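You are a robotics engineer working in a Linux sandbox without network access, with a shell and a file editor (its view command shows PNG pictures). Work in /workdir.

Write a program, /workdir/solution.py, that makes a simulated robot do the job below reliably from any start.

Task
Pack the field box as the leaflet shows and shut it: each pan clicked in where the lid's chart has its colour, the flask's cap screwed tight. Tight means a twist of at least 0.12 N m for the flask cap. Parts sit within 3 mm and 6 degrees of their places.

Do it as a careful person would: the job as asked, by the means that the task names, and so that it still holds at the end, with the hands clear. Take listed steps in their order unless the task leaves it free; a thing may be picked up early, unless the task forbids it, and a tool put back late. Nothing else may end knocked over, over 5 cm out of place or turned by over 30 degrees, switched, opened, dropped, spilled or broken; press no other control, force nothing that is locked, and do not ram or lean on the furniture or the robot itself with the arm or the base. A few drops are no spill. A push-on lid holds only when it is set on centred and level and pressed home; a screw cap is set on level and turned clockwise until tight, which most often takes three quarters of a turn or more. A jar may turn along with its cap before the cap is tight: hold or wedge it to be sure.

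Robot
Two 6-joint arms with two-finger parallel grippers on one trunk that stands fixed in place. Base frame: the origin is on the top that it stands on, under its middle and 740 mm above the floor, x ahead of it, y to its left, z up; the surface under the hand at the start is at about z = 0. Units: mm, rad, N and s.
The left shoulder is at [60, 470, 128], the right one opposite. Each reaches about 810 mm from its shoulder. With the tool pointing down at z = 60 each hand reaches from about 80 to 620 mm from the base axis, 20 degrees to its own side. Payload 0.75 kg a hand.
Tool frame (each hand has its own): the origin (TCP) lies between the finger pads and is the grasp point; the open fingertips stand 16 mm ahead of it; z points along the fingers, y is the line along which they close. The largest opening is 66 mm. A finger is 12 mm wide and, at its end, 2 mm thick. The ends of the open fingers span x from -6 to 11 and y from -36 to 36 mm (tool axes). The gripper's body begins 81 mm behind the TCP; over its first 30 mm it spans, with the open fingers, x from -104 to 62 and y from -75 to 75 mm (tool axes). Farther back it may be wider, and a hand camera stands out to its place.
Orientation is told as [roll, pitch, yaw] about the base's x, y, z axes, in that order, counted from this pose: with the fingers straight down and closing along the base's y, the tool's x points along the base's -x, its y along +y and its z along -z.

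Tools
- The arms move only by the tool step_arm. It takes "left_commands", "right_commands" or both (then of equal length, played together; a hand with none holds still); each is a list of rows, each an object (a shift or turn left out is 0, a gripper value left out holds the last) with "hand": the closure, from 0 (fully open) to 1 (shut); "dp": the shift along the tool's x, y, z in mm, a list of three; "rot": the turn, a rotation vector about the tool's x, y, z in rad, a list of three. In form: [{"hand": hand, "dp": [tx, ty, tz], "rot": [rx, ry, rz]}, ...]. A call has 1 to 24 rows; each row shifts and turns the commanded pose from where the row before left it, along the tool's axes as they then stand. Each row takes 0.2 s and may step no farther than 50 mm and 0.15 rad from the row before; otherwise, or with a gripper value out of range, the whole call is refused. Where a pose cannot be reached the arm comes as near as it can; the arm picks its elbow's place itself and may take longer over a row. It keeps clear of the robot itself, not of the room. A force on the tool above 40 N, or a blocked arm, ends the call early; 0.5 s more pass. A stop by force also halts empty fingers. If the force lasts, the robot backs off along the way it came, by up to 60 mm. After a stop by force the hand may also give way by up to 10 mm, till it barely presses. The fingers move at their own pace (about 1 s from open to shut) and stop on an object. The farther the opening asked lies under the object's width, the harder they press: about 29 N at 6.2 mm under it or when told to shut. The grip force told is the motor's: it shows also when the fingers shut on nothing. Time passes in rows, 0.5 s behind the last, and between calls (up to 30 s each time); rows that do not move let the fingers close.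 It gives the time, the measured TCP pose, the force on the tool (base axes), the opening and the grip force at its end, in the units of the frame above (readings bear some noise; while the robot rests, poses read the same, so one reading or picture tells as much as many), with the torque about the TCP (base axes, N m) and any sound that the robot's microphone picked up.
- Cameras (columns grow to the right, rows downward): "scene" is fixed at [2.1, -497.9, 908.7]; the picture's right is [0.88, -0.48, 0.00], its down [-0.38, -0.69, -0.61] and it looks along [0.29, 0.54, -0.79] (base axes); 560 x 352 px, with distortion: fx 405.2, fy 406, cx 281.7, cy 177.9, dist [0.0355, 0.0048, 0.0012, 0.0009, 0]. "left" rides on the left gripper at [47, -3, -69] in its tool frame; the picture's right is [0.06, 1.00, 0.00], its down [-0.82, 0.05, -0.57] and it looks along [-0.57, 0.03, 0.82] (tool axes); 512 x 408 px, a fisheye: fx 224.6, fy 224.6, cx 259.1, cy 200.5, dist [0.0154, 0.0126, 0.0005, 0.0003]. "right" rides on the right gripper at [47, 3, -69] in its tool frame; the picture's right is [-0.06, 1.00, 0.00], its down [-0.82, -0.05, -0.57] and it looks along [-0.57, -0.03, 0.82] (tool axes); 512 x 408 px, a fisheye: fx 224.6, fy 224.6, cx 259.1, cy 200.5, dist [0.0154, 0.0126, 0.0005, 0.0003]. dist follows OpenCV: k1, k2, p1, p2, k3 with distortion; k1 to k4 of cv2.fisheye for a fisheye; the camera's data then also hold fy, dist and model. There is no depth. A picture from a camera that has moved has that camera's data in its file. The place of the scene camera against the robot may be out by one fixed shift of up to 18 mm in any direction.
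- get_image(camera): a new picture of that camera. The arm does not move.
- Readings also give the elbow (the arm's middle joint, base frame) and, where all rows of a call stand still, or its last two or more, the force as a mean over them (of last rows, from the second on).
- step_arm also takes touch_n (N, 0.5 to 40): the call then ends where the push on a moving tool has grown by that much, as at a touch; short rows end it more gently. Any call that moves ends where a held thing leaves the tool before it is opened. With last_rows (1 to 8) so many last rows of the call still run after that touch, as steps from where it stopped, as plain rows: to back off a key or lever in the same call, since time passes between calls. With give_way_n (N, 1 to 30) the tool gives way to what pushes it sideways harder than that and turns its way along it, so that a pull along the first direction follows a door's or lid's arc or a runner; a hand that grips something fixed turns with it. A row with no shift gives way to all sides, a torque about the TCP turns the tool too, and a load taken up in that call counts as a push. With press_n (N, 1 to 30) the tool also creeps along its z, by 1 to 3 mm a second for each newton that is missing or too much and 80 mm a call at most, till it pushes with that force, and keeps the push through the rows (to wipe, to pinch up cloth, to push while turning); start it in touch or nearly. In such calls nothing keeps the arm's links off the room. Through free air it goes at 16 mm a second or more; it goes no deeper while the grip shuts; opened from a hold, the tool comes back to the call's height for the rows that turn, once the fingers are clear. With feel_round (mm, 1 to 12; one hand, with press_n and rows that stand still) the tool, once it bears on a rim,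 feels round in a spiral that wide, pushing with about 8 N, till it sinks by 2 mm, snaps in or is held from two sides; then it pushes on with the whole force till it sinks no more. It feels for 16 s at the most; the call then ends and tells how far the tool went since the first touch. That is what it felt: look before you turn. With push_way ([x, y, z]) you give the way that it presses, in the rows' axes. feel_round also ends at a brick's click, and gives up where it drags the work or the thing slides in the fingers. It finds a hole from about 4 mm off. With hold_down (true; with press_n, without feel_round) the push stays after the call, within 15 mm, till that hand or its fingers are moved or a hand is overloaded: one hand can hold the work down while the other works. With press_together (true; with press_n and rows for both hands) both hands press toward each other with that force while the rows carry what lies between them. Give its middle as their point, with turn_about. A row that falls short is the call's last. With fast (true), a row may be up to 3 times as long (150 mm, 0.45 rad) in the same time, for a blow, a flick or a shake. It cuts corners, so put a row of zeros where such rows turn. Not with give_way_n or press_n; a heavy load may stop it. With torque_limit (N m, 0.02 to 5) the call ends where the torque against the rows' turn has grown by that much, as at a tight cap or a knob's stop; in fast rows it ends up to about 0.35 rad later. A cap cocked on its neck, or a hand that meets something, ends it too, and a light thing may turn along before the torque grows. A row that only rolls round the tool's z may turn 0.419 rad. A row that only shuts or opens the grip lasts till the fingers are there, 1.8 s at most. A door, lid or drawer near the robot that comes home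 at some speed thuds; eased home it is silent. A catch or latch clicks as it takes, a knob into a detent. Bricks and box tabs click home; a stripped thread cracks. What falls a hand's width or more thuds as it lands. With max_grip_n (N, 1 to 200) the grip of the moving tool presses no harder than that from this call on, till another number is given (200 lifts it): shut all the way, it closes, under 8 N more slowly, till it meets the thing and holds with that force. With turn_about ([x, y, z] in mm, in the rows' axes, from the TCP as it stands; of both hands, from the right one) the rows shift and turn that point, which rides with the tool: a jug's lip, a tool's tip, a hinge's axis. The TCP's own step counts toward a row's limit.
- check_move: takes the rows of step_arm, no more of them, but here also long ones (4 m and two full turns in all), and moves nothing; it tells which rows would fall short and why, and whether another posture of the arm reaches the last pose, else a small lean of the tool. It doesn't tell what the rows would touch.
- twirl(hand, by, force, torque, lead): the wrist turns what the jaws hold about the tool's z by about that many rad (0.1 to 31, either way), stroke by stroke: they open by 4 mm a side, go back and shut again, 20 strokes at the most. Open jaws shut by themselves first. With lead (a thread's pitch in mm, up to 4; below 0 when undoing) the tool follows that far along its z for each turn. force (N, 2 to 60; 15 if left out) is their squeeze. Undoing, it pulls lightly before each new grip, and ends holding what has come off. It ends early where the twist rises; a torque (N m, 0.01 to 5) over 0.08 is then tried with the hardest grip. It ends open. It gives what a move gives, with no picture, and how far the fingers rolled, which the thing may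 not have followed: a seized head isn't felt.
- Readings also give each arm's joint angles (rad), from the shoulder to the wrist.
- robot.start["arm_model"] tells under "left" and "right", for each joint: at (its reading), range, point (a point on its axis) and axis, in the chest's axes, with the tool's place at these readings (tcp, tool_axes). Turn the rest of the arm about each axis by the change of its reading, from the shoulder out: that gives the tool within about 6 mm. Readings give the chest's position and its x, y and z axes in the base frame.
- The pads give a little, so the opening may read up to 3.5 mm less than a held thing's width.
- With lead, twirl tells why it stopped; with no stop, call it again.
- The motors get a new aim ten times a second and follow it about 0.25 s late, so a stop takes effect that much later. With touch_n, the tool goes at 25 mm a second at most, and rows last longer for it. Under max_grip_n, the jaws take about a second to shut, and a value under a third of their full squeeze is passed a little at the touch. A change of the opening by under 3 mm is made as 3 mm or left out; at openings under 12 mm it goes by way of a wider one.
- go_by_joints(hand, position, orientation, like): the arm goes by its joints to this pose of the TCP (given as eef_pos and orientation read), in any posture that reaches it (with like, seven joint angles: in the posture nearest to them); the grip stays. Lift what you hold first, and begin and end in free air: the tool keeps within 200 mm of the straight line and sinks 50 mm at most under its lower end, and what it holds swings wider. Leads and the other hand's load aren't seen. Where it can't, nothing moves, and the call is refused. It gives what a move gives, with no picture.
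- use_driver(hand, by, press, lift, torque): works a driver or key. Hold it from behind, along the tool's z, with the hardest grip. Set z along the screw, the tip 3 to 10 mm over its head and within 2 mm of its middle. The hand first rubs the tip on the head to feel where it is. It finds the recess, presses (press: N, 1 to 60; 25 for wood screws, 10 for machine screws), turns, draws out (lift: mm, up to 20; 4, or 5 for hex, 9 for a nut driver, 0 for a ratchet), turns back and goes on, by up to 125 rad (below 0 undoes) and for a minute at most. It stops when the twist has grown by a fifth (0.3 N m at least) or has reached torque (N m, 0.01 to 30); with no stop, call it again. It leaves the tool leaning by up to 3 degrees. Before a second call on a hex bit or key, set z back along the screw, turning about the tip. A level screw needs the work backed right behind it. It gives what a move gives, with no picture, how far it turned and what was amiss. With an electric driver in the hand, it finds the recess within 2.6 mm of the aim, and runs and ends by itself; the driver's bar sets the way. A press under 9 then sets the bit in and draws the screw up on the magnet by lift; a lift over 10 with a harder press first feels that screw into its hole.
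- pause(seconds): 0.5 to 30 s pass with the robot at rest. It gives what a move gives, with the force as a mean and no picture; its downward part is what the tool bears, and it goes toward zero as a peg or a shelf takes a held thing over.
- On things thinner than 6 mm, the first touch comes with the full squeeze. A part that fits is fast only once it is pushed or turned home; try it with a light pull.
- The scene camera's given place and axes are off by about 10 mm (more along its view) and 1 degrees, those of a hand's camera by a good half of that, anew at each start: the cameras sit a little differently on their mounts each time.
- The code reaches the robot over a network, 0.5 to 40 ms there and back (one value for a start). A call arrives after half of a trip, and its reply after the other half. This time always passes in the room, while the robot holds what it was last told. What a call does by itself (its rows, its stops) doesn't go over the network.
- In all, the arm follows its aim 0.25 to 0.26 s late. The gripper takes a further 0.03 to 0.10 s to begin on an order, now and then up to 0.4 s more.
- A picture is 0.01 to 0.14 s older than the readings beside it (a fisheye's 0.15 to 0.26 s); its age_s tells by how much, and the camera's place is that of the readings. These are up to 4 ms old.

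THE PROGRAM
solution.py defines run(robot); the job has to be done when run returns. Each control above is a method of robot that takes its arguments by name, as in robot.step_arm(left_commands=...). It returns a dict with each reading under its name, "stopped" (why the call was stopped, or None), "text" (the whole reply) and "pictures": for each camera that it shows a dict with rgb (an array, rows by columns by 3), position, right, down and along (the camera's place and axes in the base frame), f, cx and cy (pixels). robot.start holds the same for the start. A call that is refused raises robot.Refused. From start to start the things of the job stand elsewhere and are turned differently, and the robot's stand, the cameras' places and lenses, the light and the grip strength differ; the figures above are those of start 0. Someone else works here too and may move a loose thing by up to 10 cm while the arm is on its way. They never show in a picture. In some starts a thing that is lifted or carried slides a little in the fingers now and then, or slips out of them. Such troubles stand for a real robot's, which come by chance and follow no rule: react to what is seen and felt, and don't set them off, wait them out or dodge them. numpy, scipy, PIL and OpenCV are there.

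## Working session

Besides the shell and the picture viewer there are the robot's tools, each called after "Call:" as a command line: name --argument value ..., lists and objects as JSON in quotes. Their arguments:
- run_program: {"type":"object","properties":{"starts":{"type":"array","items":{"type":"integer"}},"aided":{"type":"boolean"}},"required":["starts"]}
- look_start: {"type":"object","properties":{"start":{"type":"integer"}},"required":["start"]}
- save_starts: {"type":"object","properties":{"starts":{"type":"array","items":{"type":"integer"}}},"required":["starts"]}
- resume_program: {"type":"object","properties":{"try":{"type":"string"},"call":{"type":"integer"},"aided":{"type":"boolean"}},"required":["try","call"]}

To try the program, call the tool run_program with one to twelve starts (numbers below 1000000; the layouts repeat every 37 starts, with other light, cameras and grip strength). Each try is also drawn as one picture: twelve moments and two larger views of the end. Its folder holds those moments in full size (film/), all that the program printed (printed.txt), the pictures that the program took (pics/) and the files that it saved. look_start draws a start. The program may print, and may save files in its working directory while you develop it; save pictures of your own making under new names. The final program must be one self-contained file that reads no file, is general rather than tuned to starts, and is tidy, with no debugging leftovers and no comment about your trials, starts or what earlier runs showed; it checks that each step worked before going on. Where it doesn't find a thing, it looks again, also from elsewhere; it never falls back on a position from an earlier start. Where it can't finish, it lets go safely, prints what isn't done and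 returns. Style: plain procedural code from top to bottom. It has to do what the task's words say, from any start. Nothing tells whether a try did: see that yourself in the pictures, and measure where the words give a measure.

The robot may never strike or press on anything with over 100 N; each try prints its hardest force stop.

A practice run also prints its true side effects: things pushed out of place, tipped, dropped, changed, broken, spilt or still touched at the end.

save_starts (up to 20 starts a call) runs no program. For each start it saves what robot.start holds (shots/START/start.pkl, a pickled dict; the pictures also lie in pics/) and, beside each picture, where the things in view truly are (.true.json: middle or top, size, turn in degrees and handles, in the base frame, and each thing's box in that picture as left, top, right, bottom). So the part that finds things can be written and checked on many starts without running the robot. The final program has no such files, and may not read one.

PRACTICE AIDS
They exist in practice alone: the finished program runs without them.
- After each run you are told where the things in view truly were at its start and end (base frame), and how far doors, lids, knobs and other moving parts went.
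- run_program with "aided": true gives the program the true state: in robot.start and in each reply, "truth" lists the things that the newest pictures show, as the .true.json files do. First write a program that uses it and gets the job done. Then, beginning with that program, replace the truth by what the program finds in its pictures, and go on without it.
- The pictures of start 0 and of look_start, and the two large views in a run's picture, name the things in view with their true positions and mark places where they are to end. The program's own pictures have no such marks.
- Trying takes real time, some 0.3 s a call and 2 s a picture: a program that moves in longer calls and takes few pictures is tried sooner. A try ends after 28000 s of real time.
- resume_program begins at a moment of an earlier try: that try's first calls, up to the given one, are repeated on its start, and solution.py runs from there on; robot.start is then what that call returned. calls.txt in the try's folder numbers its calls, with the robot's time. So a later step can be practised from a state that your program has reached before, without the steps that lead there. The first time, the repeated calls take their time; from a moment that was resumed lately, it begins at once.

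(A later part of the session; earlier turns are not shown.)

```bash
cd /workdir; cat src/b_vision.py
```

```text
# ------------------------------------------------------------------ seeing

FINGER_UP = np.array([0.199, 0.436, -1])
FINGER_DOWN = np.array([-0.353, 0.095, -1])


def finger_corners(opening):
    """For each finger the ends of its tip and the edges that rise from them."""
    for side in (1, -1):
        mirror = np.array([1, side, 1])
        yield (side, mirror * [9.1, opening / 2 + 1.7, 0], mirror * FINGER_UP,
               mirror * [-0.8, opening / 2, 0], mirror * FINGER_DOWN)


def finger_marks(opening):
    marks = []
    for side, outer, up, inner, down in finger_corners(opening):
        edges = np.vstack([along(outer + 30 * up, outer + 2 * up, 10),
                           along(inner + [7.5, 0, 0], inner + [1.5, 0, 0], 6),
                           along(inner + 2 * down, inner + 35 * down, 10)])
        marks.append(edges * [1, 1, 1, side, side, side])
    return np.vstack(marks)


def view_of(hand, picture, reply):
    rgb = np.asarray(picture["rgb"], np.float32)
    return {"hand": hand, "lens": {k: picture[k] for k in ("f", "fy", "cx", "cy", "dist")},
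            "rgb": rgb, "grey": np.log(rgb.mean(2) + 4), "pale": np.log(rgb.min(2) + 25),
            "opening": reply[hand + "_width"], "joints": read_joints(hand, reply)}


def look(hand):
    return view_of(hand, W["robot"].get_image(camera=hand)["pictures"][hand], W["reply"])


def tips_in(view, state=None):
    hand = view["hand"]
    return forward(shoulder_of(hand, state), view["joints"] + offsets(hand, state))


def camera_in(view):
    return tips_in(view) @ W[view["hand"]]["mount"]


def find_mount(hand, views):
    """Finds where the camera sits on the hand from the outlines of the fingers."""
    picture = W["robot"].start["pictures"][hand]
    axes = Rotation.from_matrix(np.array([picture[k] for k in ("right", "down", "along")]).T).as_matrix()
    given = inv(read_pose(hand, W["robot"].start)) @ pose(axes, picture["position"])
    shifts = np.array(list(itertools.product(np.arange(-18, 18.1, 1.5), repeat=3)))
    score = 0
    for view in views:
        marks = finger_marks(view["opening"])
        normals = line_pixels(view["lens"], moved(inv(given), marks))[1]
        pixels = project(view["lens"], apply(inv(given), marks[:, :3] - shifts[:, None]))
        grey = cv2.GaussianBlur(view["grey"], (0, 0), 1.5)
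        score += np.clip(sample(grey, pixels + 2 * normals) - sample(grey, pixels - 2 * normals), -0.2, 0.3).mean(1)

    def mount(x):
        return shifted(given @ pose(turned(x[3:])), x[:3])

    def marks_at(x, view):
        return moved(inv(mount(x)), finger_marks(view["opening"]))

    x = np.r_[shifts[score.argmax()], 0, 0, 0]
    for reach in (2.5, 1.5, 1.0):
        seen = [trace(v["lens"], np.sqrt(v["rgb"].mean(2)), marks_at(x, v), reach) for v in views]
        x = solve(lambda y: np.concatenate([line_errors(v["lens"], marks_at(y, v), found)[contrast > 0.15]
                                            for v, (found, contrast) in zip(views, seen)]),
                  x, [5, 5, 6, 0.008, 0.008, 0.008], 0.4)[0]
    W[hand]["mount"] = mount(x)


def open_pixels(view):
    """A mask of the picture without the fingers and the dark border."""
    if "open" not in view:
        lens, camera = view["lens"], inv(W[view["hand"]]["mount"])
        mask = np.zeros(view["grey"].shape, np.uint8)
        cv2.circle(mask, (int(lens["cx"]), int(lens["cy"])), 246, 1, -1)
        rise = np.linspace(0, 1, 20)[:, None]
        for side, outer, up, inner, down in finger_corners(view["opening"]):
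            rim = np.vstack([(outer + 75 * rise * up)[::-1], inner + 95 * rise * down])
            pixels = np.vstack([project(lens, apply(camera, rim)), [[lens["cx"] + side * 400, 500]]])
            cv2.fillPoly(mask, [np.round(pixels).astype(np.int32)], 0)
        view["open"] = cv2.erode(mask, np.ones((7, 7), np.uint8), borderValue=0).astype(np.float32)
    return view["open"]


def hidden(eye, points, solids):
    """Which points lie behind one of the solids, seen from the eye."""
    behind = np.zeros(len(points), bool)
    for _, T, half in solids:
        start, ends = apply(inv(T), eye), apply(inv(T), points)
        a, b = (-half - start) / (ends - start + 1e-9), (half - start) / (ends - start + 1e-9)
        enters, leaves = np.minimum(a, b).max(1), np.maximum(a, b).min(1)
        behind |= (enters < leaves) & (enters < 1) & (leaves > 0)
    return behind


def in_sight(view, camera, points, solids=()):
    pixels = project(view["lens"], apply(inv(camera), points))
    return (sample(open_pixels(view), pixels) > 0.99) & ~hidden(camera[:3, 3], points, solids)


def balanced(view):
    """The picture without its colour cast."""
    if "balanced" not in view:
        pixels = cv2.blur(view["rgb"], (3, 3))[open_pixels(view) > 0] + 3
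        pixels = pixels[pixels.max(1) < 252]
        pixels = pixels[pixels.min(1) >= np.percentile(pixels.min(1), 90)]
        view["balanced"] = (view["rgb"] + 3) / np.median(pixels / pixels.mean(1, keepdims=True), 0)
    return view["balanced"]


def white_of(view):
    return np.percentile(balanced(view)[::4, ::4].min(2), 97)


def hue_axis(hue):
    return np.cos(np.radians(hue - np.array([0, 120, 240], np.float32))) / 1.5


def likeness(rgb, white, colour):
    """How well each pixel has a colour, from 0 to 1."""
    hue, saturations, values = colour
    top = rgb.max(-1) + 1e-3
    result = 1
    for measure, (low, high) in ((1 - rgb.min(-1) / top, saturations), (top / white, values)):
        result = result * np.clip(0.5 + np.minimum(measure - low if low else 1, high - measure) / 0.08, 0, 1)
    if hue is not None:
        off = np.arctan2(rgb @ hue_axis(hue + 90), rgb @ hue_axis(hue))
        result = result * np.clip(2 - abs(off) / 0.12, 0, 1)
    return result


def contrast_image(view, colour):
    """An image that is darker on things of this colour than round them."""
    rgb = balanced(view)
    weights = np.full(3, 1 / 3) if colour[0] is None else -hue_axis(colour[0])
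    return rgb @ weights.astype(np.float32) / np.percentile(rgb[::4, ::4], 85)


# --------------------------------------------------------------- searching

MAP_STEP = 1.25


def map_of(view, centre, reach, level):
    """The picture laid onto a level plane round a point, as a map whose rows follow y."""
    x, y = (c + np.arange(-reach, reach, MAP_STEP) for c in centre[:2])
    points = np.stack(np.broadcast_arrays(x[None], y[:, None], level), -1)
    camera = camera_in(view)
    pixels = project(view["lens"], apply(inv(camera), points)).astype(np.float32)
    rgb, seen = (cv2.remap(image, pixels, None, cv2.INTER_LINEAR) for image in (balanced(view), open_pixels(view)))
    seen = (seen > 0.99) & (norm(points[..., :2] - camera[:2, 3], axis=-1) < 1.5 * camera[2, 3])
    solids = [s for s in furniture() if s[0] in ("leaflet", "base")]
    if W["lid"] is not None:
        solids.append(solid("lid", lid_pose(W["lid"]), -136, 136, -151, 3, -3, LID_DEPTH + 3))
    coarse = points[::4, ::4]
    behind = hidden(camera[:3, 3], coarse.reshape(-1, 3), solids).reshape(coarse.shape[:2])
    seen &= ~behind.repeat(4, 0).repeat(4, 1)[:len(y), :len(x)]
    rgb = cv2.GaussianBlur(rgb, (0, 0), 0.7)
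    white = cv2.blur(cv2.dilate(rgb.min(2) * seen, np.ones((45, 45))), (11, 11))
    return {"points": points, "rgb": rgb, "white": np.maximum(white, 0.75 * white_of(view)), "seen": seen}


def searched_area(plan, name):
    """A map without the places where a part was sought in vain, and without the box unless it may lie there."""
    seen = plan["seen"].copy()
    for place in W["wrong"].get(name, [])[1:]:
        seen &= norm(plan["points"][..., :2] - place, axis=-1) > 20
    if name not in W["fallen"] and name not in W["boxed"]:
        seen &= (abs(apply(inv(box_pose()), plan["points"])[..., :2]) > [133, 73]).any(-1)
    return dict(plan, seen=seen)


def ridges_in(plan):
    """Thin bright lines on a plain ground, from -1 to 1."""
    grey, rgb = np.log(plan["rgb"].mean(2) + 1), cv2.GaussianBlur(plan["rgb"], (0, 0), 2)
    ridges = cv2.GaussianBlur(grey, (0, 0), 0.9) - cv2.GaussianBlur(grey, (0, 0), 3)
    return np.clip(ridges / 0.03, -1, 1) * (rgb.max(2) < 1.2 * rgb.min(2))


def search(plan, layers, yaws):
    """For each yaw the best score of a pattern on a map with its x, y and yaw, the best first.

    A layer of the pattern is an image, its value where nothing is seen, and the points that
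    count for and against it.
    """
    half = int(max(norm(np.vstack(points)[:, :2], axis=1).max() for _, _, points in layers) / MAP_STEP) + 2
    images = [np.where(plan["seen"], image, unseen).astype(np.float32) for image, unseen, _ in layers]
    matches = []
    for yaw in yaws:
        scores = 0
        for image, (_, _, pattern) in zip(images, layers):
            kernel = np.zeros((2 * half + 1,) * 2, np.float32)
            for points, sign in zip(pattern, (1, -1)):
                cells = np.round(points @ rot_z(yaw).T / MAP_STEP).astype(int) + half
                np.add.at(kernel, (cells[:, 1], cells[:, 0]), sign / len(points))
            scores += cv2.filter2D(image, -1, kernel, borderType=cv2.BORDER_REPLICATE)
        _, score, _, (i, j) = cv2.minMaxLoc(scores)
        matches.append((score / len(layers), *plan["points"][j, i, :2], yaw))
    return sorted(matches, reverse=True)


def search_tray(view):
    """The score and pose of the tray under the camera."""
    plan = map_of(view, camera_in(view)[:3, 3], 260, 12)
    rim = cv2.GaussianBlur(likeness(plan["rgb"], plan["white"], TRAY_RIM), (0, 0), 1.5)
    pattern = [lines(outline(-x, x, -y, y, 0, 8, 15)) for x, y in (TRAY_HALF, TRAY_HALF - 8)]
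    score, *place = search(plan, [(rim, 0, pattern)], np.radians(np.arange(-90, 90, 2)))[0]
    return score, flat(*place)


def badge_share(view, T, points, colour):
    """How many of the points of a part at T have a colour. Hidden ones count a little."""
    camera, points = camera_in(view), apply(T, points)
    rgb = sample(balanced(view), project(view["lens"], apply(inv(camera), points)))
    return np.where(in_sight(view, camera, points), likeness(rgb, white_of(view), colour), 0.25).mean()


def find_part(view, plan, name, guesses=()):
    """How well a part is seen on a map of a picture, or at a guessed x, y and yaw, from 0 to 1, and its pose."""
    part, best, tried = PARTS[name], (0, None), []
    period, plan = 2 * PI / part["turns"], searched_area(plan, name)
    layers = [(ridges_in(plan), 0, pattern) if colour is None
              else (likeness(plan["rgb"], plan["white"], colour), 0.3, pattern)
              for colour, pattern in [(part["colour"], part["pattern"])] + part.get("trim", [])]
    if (abs(layers[0][0]) * plan["seen"]).sum() < 20:
        return best
    for score, x, y, yaw in search(plan, layers, np.arange(0, period, min(0.2, 6 / part["size"][0]))):
        known = any(np.hypot(x - a, y - b) <= 10 and abs(wrap(yaw - c, period)) <= 0.45 for _, a, b, c in tried)
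        if score > 0.5 and not known:
            tried.append((score, x, y, yaw))
    for score, x, y, yaw in tried[:5] + [(0.2, *guess) for guess in guesses]:
        for shift in [(0, 0, 0)] + part.get("repeats", []):
            T, share = fit_lying(view, name, flat(x, y, yaw, support([x, y, 0])) @ flat(*shift))
            if "badge" in part:
                share *= min(1, 0.45 + badge_share(view, T, *part["badge"]))
            best = max(best, (0.7 * share + 0.3 * min(score, 1), T), key=first)
        if best[0] > 0.9:
            break
    return best


# ----------------------------------------------------------------- fitting

BLUR = 1.0


def tube_features(eye, on_dark):
    """Marks on the tube's rings and flanks, as far as they show to an eye in its own frame."""
    def arc(marks, least):
        middle = marks[:, :3].mean(0)
        return marks[unit(marks[:, :3] - middle) @ unit((eye - middle) * [0, 1, 1]) > least]

    def flanks(a, b, spacing):
        marks = silhouette(np.vstack([a, b])[:, :3], eye, spacing)
        return marks[(abs(marks[:, 3]) > 0.9) & (abs(marks[:, :1] - [a[0, 0], b[0, 0]]).min(1) > 1)]

    tail, body_end, band_end, shoulder, cap_foot, cap_top = TUBE
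    return np.vstack([arc(body_end, 0.5), arc(band_end, 0.5) * BACKWARD,
                      arc(cap_foot, 0.6) if eye[0] > cap_foot[0, 0] else arc(shoulder, 0.8),
                      flanks(tail, body_end, 3) * BACKWARD if on_dark else flanks(body_end, band_end, 1.5)]
                     + [flanks(cap_foot, cap_top, 2.2)] * int(eye[0] > -10))


def part_features(view, name, eye, on_dark, scale=1):
    """Groups of (marks, image, is a ridge) that a part shows to an eye in its own frame."""
    part = PARTS[name]
    if name == "tube":
        return [(tube_features(eye, on_dark), view["grey"], False)]
    if name == "black pan" and on_dark and norm(eye) > 170:
        return [(PAN_RIM, view["grey"], True)]
    groups = [(part[kind], view["grey"], kind == "ridges") for kind in ("edges", "ridges") if kind in part]
    if "body" in part:
        groups.append((silhouette(part["body"] * scale, eye), contrast_image(view, part["colour"]), False))
    return groups


def count_of(groups):
    return sum(len(marks) for marks, _, _ in groups)


def fit(lens, groups, seen_from, y, reaches):
    """Fits a pose with six standard normal parameters to the lines in a picture.

    Returns the parameters, their information, and how many marks were met.
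    """
    def errors(y):
        T = seen_from(y)
        return np.concatenate([line_errors(lens, moved(T, marks), found)[contrast > 0.02]
                               for (marks, _, _), (found, contrast) in zip(groups, traced)])

    for reach in reaches:
        traced = [trace(lens, image, moved(seen_from(y), marks), reach, ridge) for marks, image, ridge in groups]
        y, info = solve(errors, y, np.ones(6), reach / 2.5)
    middle = apply(seen_from(y), np.vstack([g[0] for g in groups])[:, :3].mean(0))
    return y, info, (abs(errors(y)) < max(BLUR, 0.75 * lens["f"] / norm(middle))).sum()


def best_shift(lens, groups, seen_from, reach):
    """The level shift of the marks, up to `reach`, with which they meet a picture's lines best."""
    shifts = grid(-reach, reach, -reach, reach, spacing=1.2)
    score = 0
    for marks, image, ridge in groups:
        marks = moved(seen_from, marks)
        across = line_pixels(lens, marks)[1] * lens["f"] / norm(marks[:, :3], axis=1, keepdims=True)
        pixels = project(lens, marks[:, :3] + (shifts @ seen_from[:3, :3].T)[:, None])
        image = cv2.GaussianBlur(image, (0, 0), 1.0)
        before, after = (sample(image, pixels + s * across) for s in ((-2.5, 2.5) if ridge else (-1, 1)))
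        response = sample(image, pixels) - np.maximum(before, after) if ridge else after - before
        score += np.clip(response / 0.1, 0, 1).sum(1)
    return shifts[(score * (1 - 0.1 * (norm(shifts, axis=1) / reach) ** 2)).argmax()]


def in_view(view, T, groups, solids):
    """The groups, in a frame at T, without the marks that are hidden."""
    groups = [(marks[in_sight(view, camera_in(view), apply(T, marks[:, :3]), solids)], image, ridge)
              for marks, image, ridge in groups]
    return [g for g in groups if len(g[0])]


def fit_part(view, name, T, spread, reaches=(5, 3, 1.5), held=False, least=0.4, doubt=0.0):
    """Fits a part near the pose T. Returns its pose and the share of its marks that were met.

    `spread` is how far it may be off, in its own axes or, if it is held, in the hand's.
    If fewer than the share `least` of its marks are in sight, each that lacks counts as `doubt`.
    """
    camera, share, scale = camera_in(view), 0, 1
    middle = pose((inv(T) @ tips_in(view))[:3, :3] if held else None, (0, 0, PARTS[name]["size"][2] / 2))
    if held and name == "sponge":
        scale = np.where(abs(middle[:3, 1]) > 0.7, (view["opening"] + 0.3) / np.array(PARTS[name]["size"]), 1)
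    start, y, on_dark = T @ middle, np.zeros(6), held or support(T[:3, 3]) != TRAY_FLOOR

    def placed(y):
        return start @ from_vector(y * spread) @ inv(middle)

    for reaches in (reaches, reaches[1:]):
        groups = part_features(view, name, apply(inv(placed(y)), camera[:3, 3]), on_dark, scale)
        total = count_of(groups)
        groups = in_view(view, placed(y), groups, lid_solids() + covers(name))
        if not groups:
            return T, 0
        y, _, met = fit(view["lens"], groups, lambda y: inv(camera) @ placed(y), y, reaches)
        lacking = max(0, least * total - count_of(groups))
        share = (met + doubt * lacking) / (count_of(groups) + lacking)
    return placed(y), share


def fit_lying(view, name, T):
    """Fits a part that lies near the pose T. One that has fallen may lie on top of something, or aslant."""
    if name == "brush" and (W["rests"] is None or norm((T - W["rests"])[:2, 3]) < 40):
        T = raised(T, REST_HEIGHT)
    depth = 0.5 if name == "brush" or camera_in(view)[2, 3] > 200 else 2
    found, share = fit_part(view, name, T, [5, 5, depth, 0.01, 0.01, 0.3], least=1, doubt=0.5)
    if name in W["fallen"] and share < 0.8:
        other, more = fit_part(view, name, T, [6, 6, 10, 0.2, 0.2, 0.3], least=1, doubt=0.5)
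        if more > share + 0.1 and other[2, 3] > T[2, 3] - 3:
            return other, more
    return levelled(found), share


def covers(name):
    """The packed parts that may hide a part, but for pans from each other."""
    return [s for other in W["boxed"] if other != name and not (other in PANS and name in PANS)
            for s in part_solids(other, place_of(other), 0.5 if other in PANS else 2.5)]


def box_features(view):
    """The ribs, walls, chart and packed parts that should be in plain sight, in the box's frame."""
    box, held = box_pose(), W[view["hand"]]["held"]
    eye = apply(inv(box), camera_in(view)[:3, 3])
    solids = lid_solids() + (part_solids(held[0], tips_in(view) @ held[1], 1.5) if held else [])
    facing = ((eye - WALL_FEET[:, :3]) * np.cross(WALL_FEET[:, 3:], [0, 0, 1])).sum(1) > 0.3 * eye[2]
    ribs, walls = (marks[norm(marks[:, :2] - eye[:2], axis=1) < 2 * eye[2]] for marks in (RIBS, WALL_FEET[facing]))
    groups = in_view(view, box, [(ribs, view["grey"], True), (walls, view["grey"], False)],
                     sum((part_solids(name, place_of(name), 2.5) for name in W["boxed"]), solids))
    others = in_view(view, box, [(moved(inv(box) @ lid_pose(W["lid"]), PATCHES), view["pale"], False)], solids)
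    for name, T in W["boxed"].items():
        if "body" in PARTS[name] and norm(T[:2, 3] - eye[:2]) < 2 * eye[2]:
            marks = silhouette(apply(T, PARTS[name]["body"]), eye, 2 if name in PANS else 6)
            image = contrast_image(view, PARTS[name]["colour"])
            others += in_view(view, box, [(marks, image, False)], solids + covers(name))
    every = 1 + count_of(others) // 120
    return groups + [(marks[::every], image, ridge) for marks, image, ridge in others]


def fit_box(view, place=None, start=None):
    """Fits the box in a picture, where it was last seen or at a new x, y and yaw.

    `start` is a pose of the fingertips in its frame, which has to be likely without the box having moved.
    Returns the share of its marks that were met, the pose of the fingertips in its frame, and
    W["state"] and W["spread"] as this fit would refine them.
    """
    state, spread, mount = W["state"], W["spread"].copy(), W[view["hand"]]["mount"]
    spread[18:, 18:] += np.diag([0.4, 0.4, 0.002] if place is None else [20, 20, 0.1]) ** 2
    if place is not None:
        state = np.r_[state[:18], place]
    known, W["state"] = W["state"], state
    groups = box_features(view)
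    W["state"] = known
    total = count_of(groups)
    if total < 20:
        return 0, None, state, spread
    expected = inv(box_pose(state)) @ tips_in(view)
    slopes = np.stack([to_vector(inv(expected) @ inv(box_pose(state + d)) @ tips_in(view, state + d)) / 1e-5
                       for d in np.eye(len(state)) * 1e-5], 1)
    root = np.linalg.cholesky(slopes @ spread @ slopes.T + np.diag([1, 1, 0.7, 0.004, 0.004, 0.005]) ** 2)
    if start is None:
        start = shifted(expected, -best_shift(view["lens"], groups, inv(expected @ mount), 12))
    elif norm(inv(root) @ to_vector(inv(expected) @ start)) > 4.5:
        return 0, None, state, spread
    y, info, met = fit(view["lens"], groups, lambda y: inv(expected @ from_vector(root @ y) @ mount),
                       inv(root) @ to_vector(inv(expected) @ start), (4, 3, 2, 1.4))
    note("  box", int(met), total, y, place)  #dev
    gain = spread @ slopes.T @ inv(root).T
    return (met / max(total, 30 if place is None else 70), expected @ from_vector(root @ y), state + gain @ y,
            spread - gain @ (np.eye(6) - inv(np.eye(6) + info / 2)) @ gain.T)


def box_guesses(view, centre, yaws):
    """Places at which a picture may show the box: by the pattern of its ribs, then by its packed parts."""
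    lid, W["lid"] = W["lid"], None
    floor, tops = map_of(view, centre, 290, 7), map_of(view, centre, 290, 18)
    W["lid"] = lid
    yield search(floor, [(ridges_in(floor), 0, [lines(RIBS)])], yaws)[0][1:]
    for name in W["boxed"]:
        quality, T = find_part(view, tops, name)
        if quality > 0.7 and name != "cap":
            box = same_way_round(name, T, place_of(name)) @ inv(W["boxed"][name])
            yield np.r_[box[:2, 3], yaw_of(box)]


def find_box(view, centre=None, yaws=None):
    """Finds the box in a picture, and refines the arm's offsets and the box's place with it.

    Returns the box's pose as this arm sees it, or None.
    """
    best, known = (0,), centre is None
    if known:
        best, centre, yaws = fit_box(view), W["state"][18:20], W["state"][20] + np.radians(np.arange(-40, 41, 2))
    if best[0] < 0.8:
        for place in box_guesses(view, centre, yaws):
            other = fit_box(view, place)
            best = other if other[0] > max(0.65, best[0] + 0.07) else best
            if best[0] >= 0.8:
                unmoved = fit_box(view, start=best[1]) if known else best
                best = unmoved if unmoved[0] >= 0.8 else best
                break
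    if best[0] < 0.55:
        return None
    W["state"], W["spread"] = best[2:]
    return tips_in(view) @ inv(best[1])
```

```bash
cd /workdir; cat src/e_survey.py src/f_handle.py
```

```text
# ------------------------------------------------------------ looking round

SIDE = {"left": 1, "right": -1}
HIGH = 210.0


def down_at(x, y, z, yaw=0.0):
    return pose(rot_z(yaw) @ DOWN, (x, y, z))


def park(hand):
    """Takes a hand out of the other's way."""
    if SIDE[hand] * tips(hand)[1, 3] < 350 or tips(hand)[2, 3] < 150:
        travel(hand, down_at(260, SIDE[hand] * 420, HIGH))


def nearest_hand(place):
    return min(HANDS, key=lambda hand: norm(place - SHOULDER[hand][:2]))


def call_on(hand):
    park(HANDS[1 - HANDS.index(hand)])


def look_from(hand, x, y, z=HIGH, turn=0.0):
    """A picture from above a point, or from as near to there as the arm can get, with the wrist turned."""
    call_on(hand)
    points, solids = carried_points(hand), obstacles()
    for share, more in itertools.product((0, 0.15, 0.3, 0.5), (0, 0.5, -0.5, 1, -1)):
        toward = np.array([x + share * (260 - x), y + share * (SIDE[hand] * 100 - y)]) - SHOULDER[hand][:2]
        place = SHOULDER[hand][:2] + unit(toward) * np.clip(norm(toward), 230, np.sqrt(585 ** 2 - (z + 88) ** 2))
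        T = down_at(*place, z, np.arctan2(toward[1], toward[0]) + turn + more)
        if within_reach(hand, T) and clearances(hand, [joints_for(hand, T)], points, solids)[0] > 0:
            break
    travel(hand, T)
    return look(hand)


def spot_parts(view, names, seen):
    """Adds the parts that a picture shows better than those before it to `seen`."""
    plan = map_of(view, camera_in(view)[:3, 3], 220, 16)
    for name in names:
        if seen.get(name, (0,))[0] < 0.9:
            seen[name] = max(seen.get(name, (0.6, None)), find_part(view, plan, name), key=first)


def search_for(name):
    """Looks for a part from above: first where it was last known to be, then all over the table."""
    hint, seen = W["hints"].get(name), {}
    places = [np.array([x, y]) for y in (330, -330, 150, -130, 20, 480, -480) for x in (190, 370)]
    if hint is not None:
        places = [hint] + sorted(places, key=lambda place: norm(place - hint))
    for place, turn in itertools.product(places, (0.9, -0.9)):
        spot_parts(look_from(nearest_hand(place), *place, HIGH, turn), [name], seen)
        if seen[name][0] > 0.75:
            break
    note("search", name, seen[name][0], None if seen[name][1] is None else to_vector(seen[name][1]) * DEG, truth(name))  #dev
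    if seen[name][1] is None:
        W["wrong"].pop(name, None)
        W["fallen"].add(name)
        raise Trouble("the %s was not found" % name)
    W["loose"][name] = seen[name][1]
    return True


def read_chart(views):
    """The pan for each socket as the lid's chart has it, or None while a patch has not been seen.

    Each picture comes with the lid's pose in its camera's frame.
    """
    scores = np.zeros((len(CHART), len(PANS)))
    for view, lid in views:
        for k, middle in enumerate(CHART):
            patch = grid(-9, 9, -12, 12, spacing=3) + middle
            paper = grid(21, 23, -12, 12, spacing=3) * [np.copysign(1, -middle[0]), 1, 1] + middle
            colours = [sample(balanced(view), project(view["lens"], apply(lid, points)))
                       [in_sight(view, np.eye(4), apply(lid, points))] for points in (patch, paper)]
            if len(colours[0]) > 30 and len(colours[1]) > 8:
                rgb = np.median(colours[0], 0) / np.median(colours[1], 0)
                scores[k] = np.maximum(scores[k], [likeness(rgb, 1, PARTS[name]["colour"]) for name in PANS])
    sockets, pans = linear_sum_assignment(-scores)
    note("chart", scores[sockets, pans], pans)  #dev
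    return [PANS[k] for k in pans] if scores[sockets, pans].min() > 0.3 else None


def locate_box(hand):
    """Searches for the box from above, all round the table's middle. Returns the picture and its pose."""
    places = [(250, 30), (180, 90), (320, 100), (200, -40)]
    for x, y in [W["state"][18:20]] * (W["lid"] is not None) + places:
        view = look_from(hand, x, y)
        lid, W["lid"] = W["lid"], LID_OPEN
        box = find_box(view, (x, y), np.radians(np.arange(0, 360, 2.5)))
        if box is not None:
            return view, box
        W["lid"] = lid
    raise Trouble("the box was not found")


def view_box(hand, u, v, turn=0.0):
    """Looks at the box from above a point of it. Returns the picture and the box's pose in it."""
    view = look_from(hand, *apply(box_pose(), [u, v, 0])[:2], 185, turn)
    box = find_box(view)
    return locate_box(hand) if box is None else (view, box)


def survey():
    """Finds the box, the trays and the parts. Reads the order of the pans from the lid's chart."""
    robot, views = W["robot"], {}
    for hand in HANDS:
        side = SIDE[hand]
        views[hand] = [look_from(hand, x, side * 310, turn=side * turn) for x, turn in ((200, 0.85), (360, 0.5))]
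        find_mount(hand, [view_of(hand, robot.start["pictures"][hand], robot.start)] + views[hand])
    locate_box("left")
    pictures = []
    for u, v, turn in ((-70, -40, 0.9), (70, -40, -0.9), (0, -70, 0), (-50, -70, -1.4), (50, -70, 1.4),
                       (0, -20, 1.4), (0, -20, -1.4), (0, -40, 2.5), (0, -40, -2.5)):
        view, box = view_box("left", u, v, turn)
        pictures.append((view, inv(camera_in(view)) @ box @ inv(box_pose()) @ lid_pose(W["lid"])))
        W["chart"] = read_chart(pictures)
        if W["chart"] and len(pictures) > 1:
            break
    else:
        raise Trouble("the lid's chart could not be read")
    W["seats"].update(zip(W["chart"], PAN_SOCKETS))
    for u in (70, -70):
        view_box("right", u, -30)
    W["trays"] = [T for score, T in (max(map(search_tray, views[hand]), key=first) for hand in HANDS) if score > 0.1]
    seen = {}
    for view in views["left"] + views["right"]:
        spot_parts(view, PARTS, seen)
    W["loose"] = {name: T for name, (_, T) in seen.items() if T is not None}
    note("survey", W["state"], {k: (round(float(q), 2), None if T is None else T[:3, 3]) for k, (q, T) in seen.items()})  #dev
    for name in PARTS:
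        if name not in W["loose"]:
            with contextlib.suppress(Trouble):
                search_for(name)
    W["rests"] = W["loose"].get("brush")
    return True


# ------------------------------------------------------- taking and putting

def look_for(view, name):
    """Looks for a part in a picture from close above it, and notes its pose. Returns whether it is seen."""
    T, part = place_of(name), PARTS[name]
    for reach, least in ((35, 0.6), (130, 0.75)):
        plan = map_of(view, T[:3, 3], reach + part["size"][0] / 2, T[2, 3] + part["level"])
        quality, found = find_part(view, plan, name, [(*T[:2, 3], yaw_of(T))])
        note("seen", name, quality, None if found is None else (found[:3, 3] - T[:3, 3], tilt_of(found) * 57.3), truth(name))  #dev
        if found is not None and quality + 0.1 * (norm((found - T)[:2, 3]) < 6) > least:
            W["loose"][name] = same_way_round(name, found, T)
            return True
    return False


def close_in(hand, name, G):
    """Measures a part's pose anew from the hand that is to take it, once more if a finger hides it."""
    T, view = place_of(name), look(hand)
    if look_for(view, name):
        return
    if in_sight(view, camera_in(view), apply(T, part_points(name))).mean() < 0.7:
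        move_to(hand, raised(T @ G, rise_of(name) + 3))
        if look_for(look(hand), name):
            return
    W["wrong"].setdefault(name, []).append(T[:2, 3])
    mark_missing(name, T[:3, 3])
    raise Trouble("the %s is not where it was" % name)


def go_over(hand, name, grip):
    """Brings the open fingers to over a part, ready for a grip."""
    call_on(hand)
    set_fingers(hand, grip["span"] + 12, max_grip_n=PARTS[name]["squeeze"])
    travel(hand, way_in(hand, name, place_of(name), grip["start"], grip["span"] + 9, round_part(name))[1])


def grasp(hand, name, grip):
    """Takes a part and lifts it clear. Returns False if it has to be planned for anew."""
    start, span, across = grip["start"], grip["span"], grip["across"]
    go_over(hand, name, grip)
    expected = place_of(name)
    close_in(hand, name, start)
    T = place_of(name)
    gate = way_in(hand, name, T, start, span + 9, round_part(name))[1]
    above = raised(T @ start, rise_of(name))
    if (gate is None or norm((T - expected)[:2, 3]) > 15 or norm(miss_of(tips(hand), above, (0, 0, 0))[3:]) > 0.4
            or min(norm((P - tips(hand))[:3, 3]) for P in (gate, above)) > 45):
        return False
    settle(hand, above, 1.5)
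    settle(hand, T @ start, 1.5, tries=2, headroom=0)
    if norm((tips(hand) - T @ start)[:3, 3]) > 4.5:
        raise Trouble("the fingers did not get round the %s" % name)
    set_fingers(hand, 0)
    note("closed", opening_of(hand), W["reply"][hand + "_gripper_force"])  #dev
    under, over = PARTS[name].get("gauge", (5, 1.5))
    if not across - under < opening_of(hand) < (across + span) / 2 + over:
        set_fingers(hand, span + 12)
        mark_missing(name, T[:3, 3])
        raise Trouble("the fingers did not close on the %s as they should" % name)
    H = inv(grip["G"])
    H[2, 3] = (inv(tips(hand)) @ T @ start @ H)[2, 3]
    W[hand].update(held=(name, H), anchor=None, across=max(across, opening_of(hand)))
    del W["loose"][name]
    back_off(hand, rise_of(name), round_part(name))
    return True


def see_held(hand, view):
    """Measures how the held part sits in the fingers, where it may have slid.

    Each fit starts from the first one in this hold, or from the first since it slid far.
    """
    name, H = W[hand]["held"]
    anchor = H if W[hand]["anchor"] is None else W[hand]["anchor"]
    pitch = 0.005 if name in ("brush", "tube") else 0.03
    T, share = fit_part(view, name, tips_in(view) @ anchor, [3, 0.8, 1.5, 0.02, pitch, 0.03], (4, 2, 1), True, 0.1)
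    if share < 0.6:
        for shift in ((0, 0, 0), (-7, 0, 0), (7, 0, 0), (0, 0, 6)):
            start = tips_in(view) @ shifted(H, shift)
            other = fit_part(view, name, start, [6, 0.8, 5, 0.02, 0.25, 0.04], (6, 3, 1.5), True)
            if other[1] > share + 0.1:
                (T, share), W[hand]["anchor"] = other, None
    note("held", share, to_vector(inv(H) @ inv(tips_in(view)) @ T) * DEG)  #dev
    if share < 0.35:
        raise Trouble("the %s cannot be made out in the fingers" % name)
    W[hand]["held"] = (name, inv(tips_in(view)) @ T)
    if W[hand]["anchor"] is None:
        W[hand]["anchor"] = W[hand]["held"][1]


def let_go(hand):
    """Opens the fingers a little. Returns the pose of the part that they held."""
    H = W[hand]["held"][1]
    W[hand]["held"] = None
    set_fingers(hand, W[hand]["across"] + 5)
    return tips(hand) @ H


def go_to_spot(hand, spots):
    """Carries the held part to over the first of the spots that the hand gets to with ease, and returns that."""
    name, H = W[hand]["held"]
    solids, opening = round_part(name), W[hand]["across"] + 9
    ways, again = itertools.tee((*way_in(hand, name, spot, inv(H), opening, solids), spot) for spot in spots)
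    for most in (1, np.inf):
        for cost, gate, spot in ways if most == 1 else sorted(again, key=first):
            path = path_to(hand, gate) if cost < most else None
            if path is not None:
                follow(hand, path)
                return spot
    raise Trouble("there is no room to lay the %s down" % name)


def lay_down(hand, spots):
    """Lays the held part down on one of the spots."""
    name, spot = W[hand]["held"][0], go_to_spot(hand, spots)
    with contextlib.suppress(Trouble):
        see_held(hand, look(hand))
    H = W[hand]["held"][1]
    settle(hand, raised(spot @ inv(H), 7), 3, H[:3, 3], 1)
    lower(hand, raised(spot @ inv(H), -2), H[:3, 3])
    relax(hand)
    T = let_go(hand)
    W["loose"][name] = flat(*T[:2, 3], yaw_of(T), spot[2, 3])
    W["wrong"].pop(name, None)
    back_off(hand, rise_of(name), round_part(name))


def box_shift(before):
    """How far any corner of the box has moved since it had this x, y and yaw."""
    change = W["state"][18:] - before
    return norm(change[:2]) + 150 * abs(wrap(change[2]))


def box_stayed(hand):
    """Looks whether the box is still where it was, if it is in sight, and finds it again if it is not."""
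    view, before = look(hand), W["state"][18:]
    if count_of(box_features(view)) >= 45 and find_box(view) is None:
        locate_box(hand)
    return box_shift(before) < 10


def sight(hand):
    """Looks at the held part and the box. Returns the box's pose as this arm sees it, or None."""
    view = look(hand)
    see_held(hand, view)
    return find_box(view)


def seat_for(hand):
    """The seat for the held part, and the pose to come down to it from."""
    (name, H), across = W[hand]["held"], W[hand]["across"]
    cost, seat = best_seat(hand, name, inv(H), across, tips(hand), round_part(name))
    if cost == np.inf:
        raise Trouble("the %s cannot be put in as it is held" % name)
    return seat, way_in(hand, name, box_pose() @ seat, inv(H), across + 5, round_part(name))[1]


def bring(hand):
    """Carries the held part to just over its seat, with an eye on the box. Returns the seat."""
    for _ in range(4):
        travel(hand, seat_for(hand)[1], 125)
        if not box_stayed(hand):
            continue
        seat, gate = seat_for(hand)
        travel(hand, gate)
        before = W["state"][18:]
        box = sight(hand)
        if box is None:
            locate_box(hand)
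        elif box_shift(before) < 10:
            name, H = W[hand]["held"]
            move_to(hand, raised(box @ seat @ inv(H), rise_of(name)))
            entry = PARTS[name]["entry"]
            settle(hand, raised(box @ seat @ inv(H), entry + 4), 1.2, H[:3, 3], 3, dip=entry / 2 + 4)
            return seat
    raise Trouble("the box was not where it was expected")


def aim_at(hand, seat):
    """From a new picture, the pose that puts the held part on a seat, and the part's foot in the hand."""
    before = W["state"][18:]
    box = sight(hand)
    if box is None or box_shift(before) > 15:
        raise Trouble("the box was lost from sight")
    H = W[hand]["held"][1]
    name = W[hand]["held"][0]  #dev
    note("hover", to_vector(inv(box @ seat) @ tips(hand) @ H) * DEG, (inv(H))[:3, 3], truth(name))  #dev
    return box @ seat @ inv(H), H[:3, 3]


def snapped(since):
    """Whether something has snapped in since so many sounds were heard, and has not popped out again."""
    sounds = [sound for sound in W["sounds"][since:] if any(word in sound for word in ("snap", "click", "pop"))]
    return bool(sounds) and sounds[-1].rfind("pop") < max(sounds[-1].rfind("snap"), sounds[-1].rfind("click"))


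def press_home(hand, point, most):
    """Pushes down harder and harder, until something snaps in or gives way. Returns whether it snapped."""
    since, start, stance = len(W["sounds"]), tips(hand), joints(hand)
    for _ in range(10):
        lack = most - force_on(hand)[2]
        if lack < 1 or miss_of(tips(hand), start, point)[2] < -3.5:
            break
        stopped = bear(hand, np.clip(lack, 4, 10), point, stance)
        note("  press", miss_of(tips(hand), start, point) * DEG, force_on(hand))  #dev
        if stopped or snapped(since):
            break
    relax(hand)
    return snapped(since)


def set_down(hand, seat):
    """Lowers the held part into its seat; a pan is pressed as hard as the grip holds it."""
    name, since = W[hand]["held"][0], len(W["sounds"])
    entry, tolerances = PARTS[name]["entry"], PARTS[name].get("tolerances", [2.2])
    for shift in ((0, 0), (0, 0), (0.8, 0.6), (-0.8, -0.6), (0.8, -0.6), (-0.8, 0.6), (0, 0)):
        goal, point = aim_at(hand, seat @ flat(*shift, 0))
        height = max(1, PARTS[name].get("clear", CLEAR_OF_RIBS) - seat[2, 3] - inv(W[hand]["held"][1])[2, 3])
        settle(hand, raised(goal, entry + 2), 0.7, point, dip=entry / 2 + 2)
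        if lower(hand, raised(goal, height), point) > entry + 3 or name not in PANS:
            relax(hand)
        elif snapped(since) or press_home(hand, point, 27):
            return
        for tolerance in tolerances:
            goal, point = aim_at(hand, seat)
            miss = miss_of(tips(hand), goal, point)
            if miss[2] - height > max(1.5, entry / 2 - 1):
                break
            if norm(miss[:2]) < tolerance and abs(miss[5]) < (0.02 * tolerance if name == "tube" else 0.07):
                return
            if tolerance < tolerances[-1]:
                settle(hand, raised(goal, height + 0.5), 0.6, point, 3, 0)
        move_to(hand, raised(tips(hand), max(3, entry + 4 - miss[2])), learn=0)
    raise Trouble("the %s does not go into its place" % name)


def push_pan(hand, name, T):
    """Presses a pan that stands in its socket at T home with the shut fingertips."""
    top = pose(tips(hand)[:3, :3], apply(T, [0, 0, PARTS[name]["size"][2]])) @ pose(t=(-PAD_MIDDLE, 0, 0))
    move_to(hand, raised(top, 7), learn=0)
    settle(hand, raised(top, 5), 2, tries=4)
    set_fingers(hand, 0)
    if opening_of(hand) > 5:
        raise Trouble("the fingers did not shut over the %s" % name)
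    settle(hand, raised(top, 4), 1.5, tries=2)
    lower(hand, raised(top, -4))
    press_home(hand, (PAD_MIDDLE, 0, 0), 38)


def see_box(hand, seat):
    """A picture and the box's pose in it: from where the hand stands or, failing that, from above a seat."""
    view = look(hand)
    box = find_box(view)
    return view_box(hand, seat[0, 3], min(seat[1, 3], -20)) if box is None else (view, box)


def sits(name, view, box, tolerance):
    """Whether a picture shows a packed part in its place, or None if it does not show that clearly."""
    seat = same_way_round(name, W["seats"][name], W["boxed"][name])
    T, share = fit_part(view, name, box @ seat, [2, 2, 1, 0.02, 0.02, 0.1], (4, 2, 1))
    miss = to_vector(inv(box @ seat) @ T)
    note("after", name, share, miss * DEG, truth(name))  #dev
    if share < (0.7 if name == "insert" else 0.4) or norm(miss[:2]) > tolerance or abs(miss[5]) > 0.03 * tolerance:
        return False if share > 0.8 else None
    W["boxed"][name] = seat @ flat(*miss[:2], miss[5])
    return True


def check_seat(name, view, box, tolerance):
    """Whether a part is in its place, by this picture or a second one. If it is not, it counts as loose again."""
    seated = sits(name, view, box, tolerance)
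    if seated is None:
        hand = nearest_hand(place_of(name)[:2, 3])
        set_fingers(hand, OPEN_WIDTH)
        seated = sits(name, *view_box(hand, *W["boxed"][name][:2, 3] * [1, 0.5] - [0, 25]), 3.0)
    if not seated:
        W["loose"][name] = box_pose() @ W["boxed"].pop(name)
        W["fallen"].add(name)
    return bool(seated)


def put_in(hand):
    """Sets the held part into its seat, lets go and backs off. Returns whether it sits there."""
    name, since = W[hand]["held"][0], len(W["sounds"])
    seat = bring(hand)
    set_down(hand, seat)
    T = let_go(hand)
    W["loose"][name] = box_pose() @ seat
    W["wrong"].pop(name, None)
    W["fallen"].add(name)
    if name in PANS and not snapped(since):
        push_pan(hand, name, T)
    back_off(hand, max(6, T[2, 3] + PARTS[name]["hold"] + rise_of(name) - tips(hand)[2, 3]), round_part(name))
    set_fingers(hand, W[hand]["across"] + 12)
    if name in PANS and not snapped(since):
        raise Trouble("the %s did not click in" % name)
    del W["loose"][name]
    W["fallen"].discard(name)
    W["boxed"][name] = seat
    view, box = see_box(hand, seat)
    if name in PANS: T, share = fit_part(view, name, box @ seat, [2, 2, 1, 0.02, 0.02, 0.1], (4, 2, 1)); note("after", name, share, to_vector(inv(box @ seat) @ T) * DEG, truth(name))  #dev
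    return name in PANS or check_seat(name, view, box, 2.5)
```

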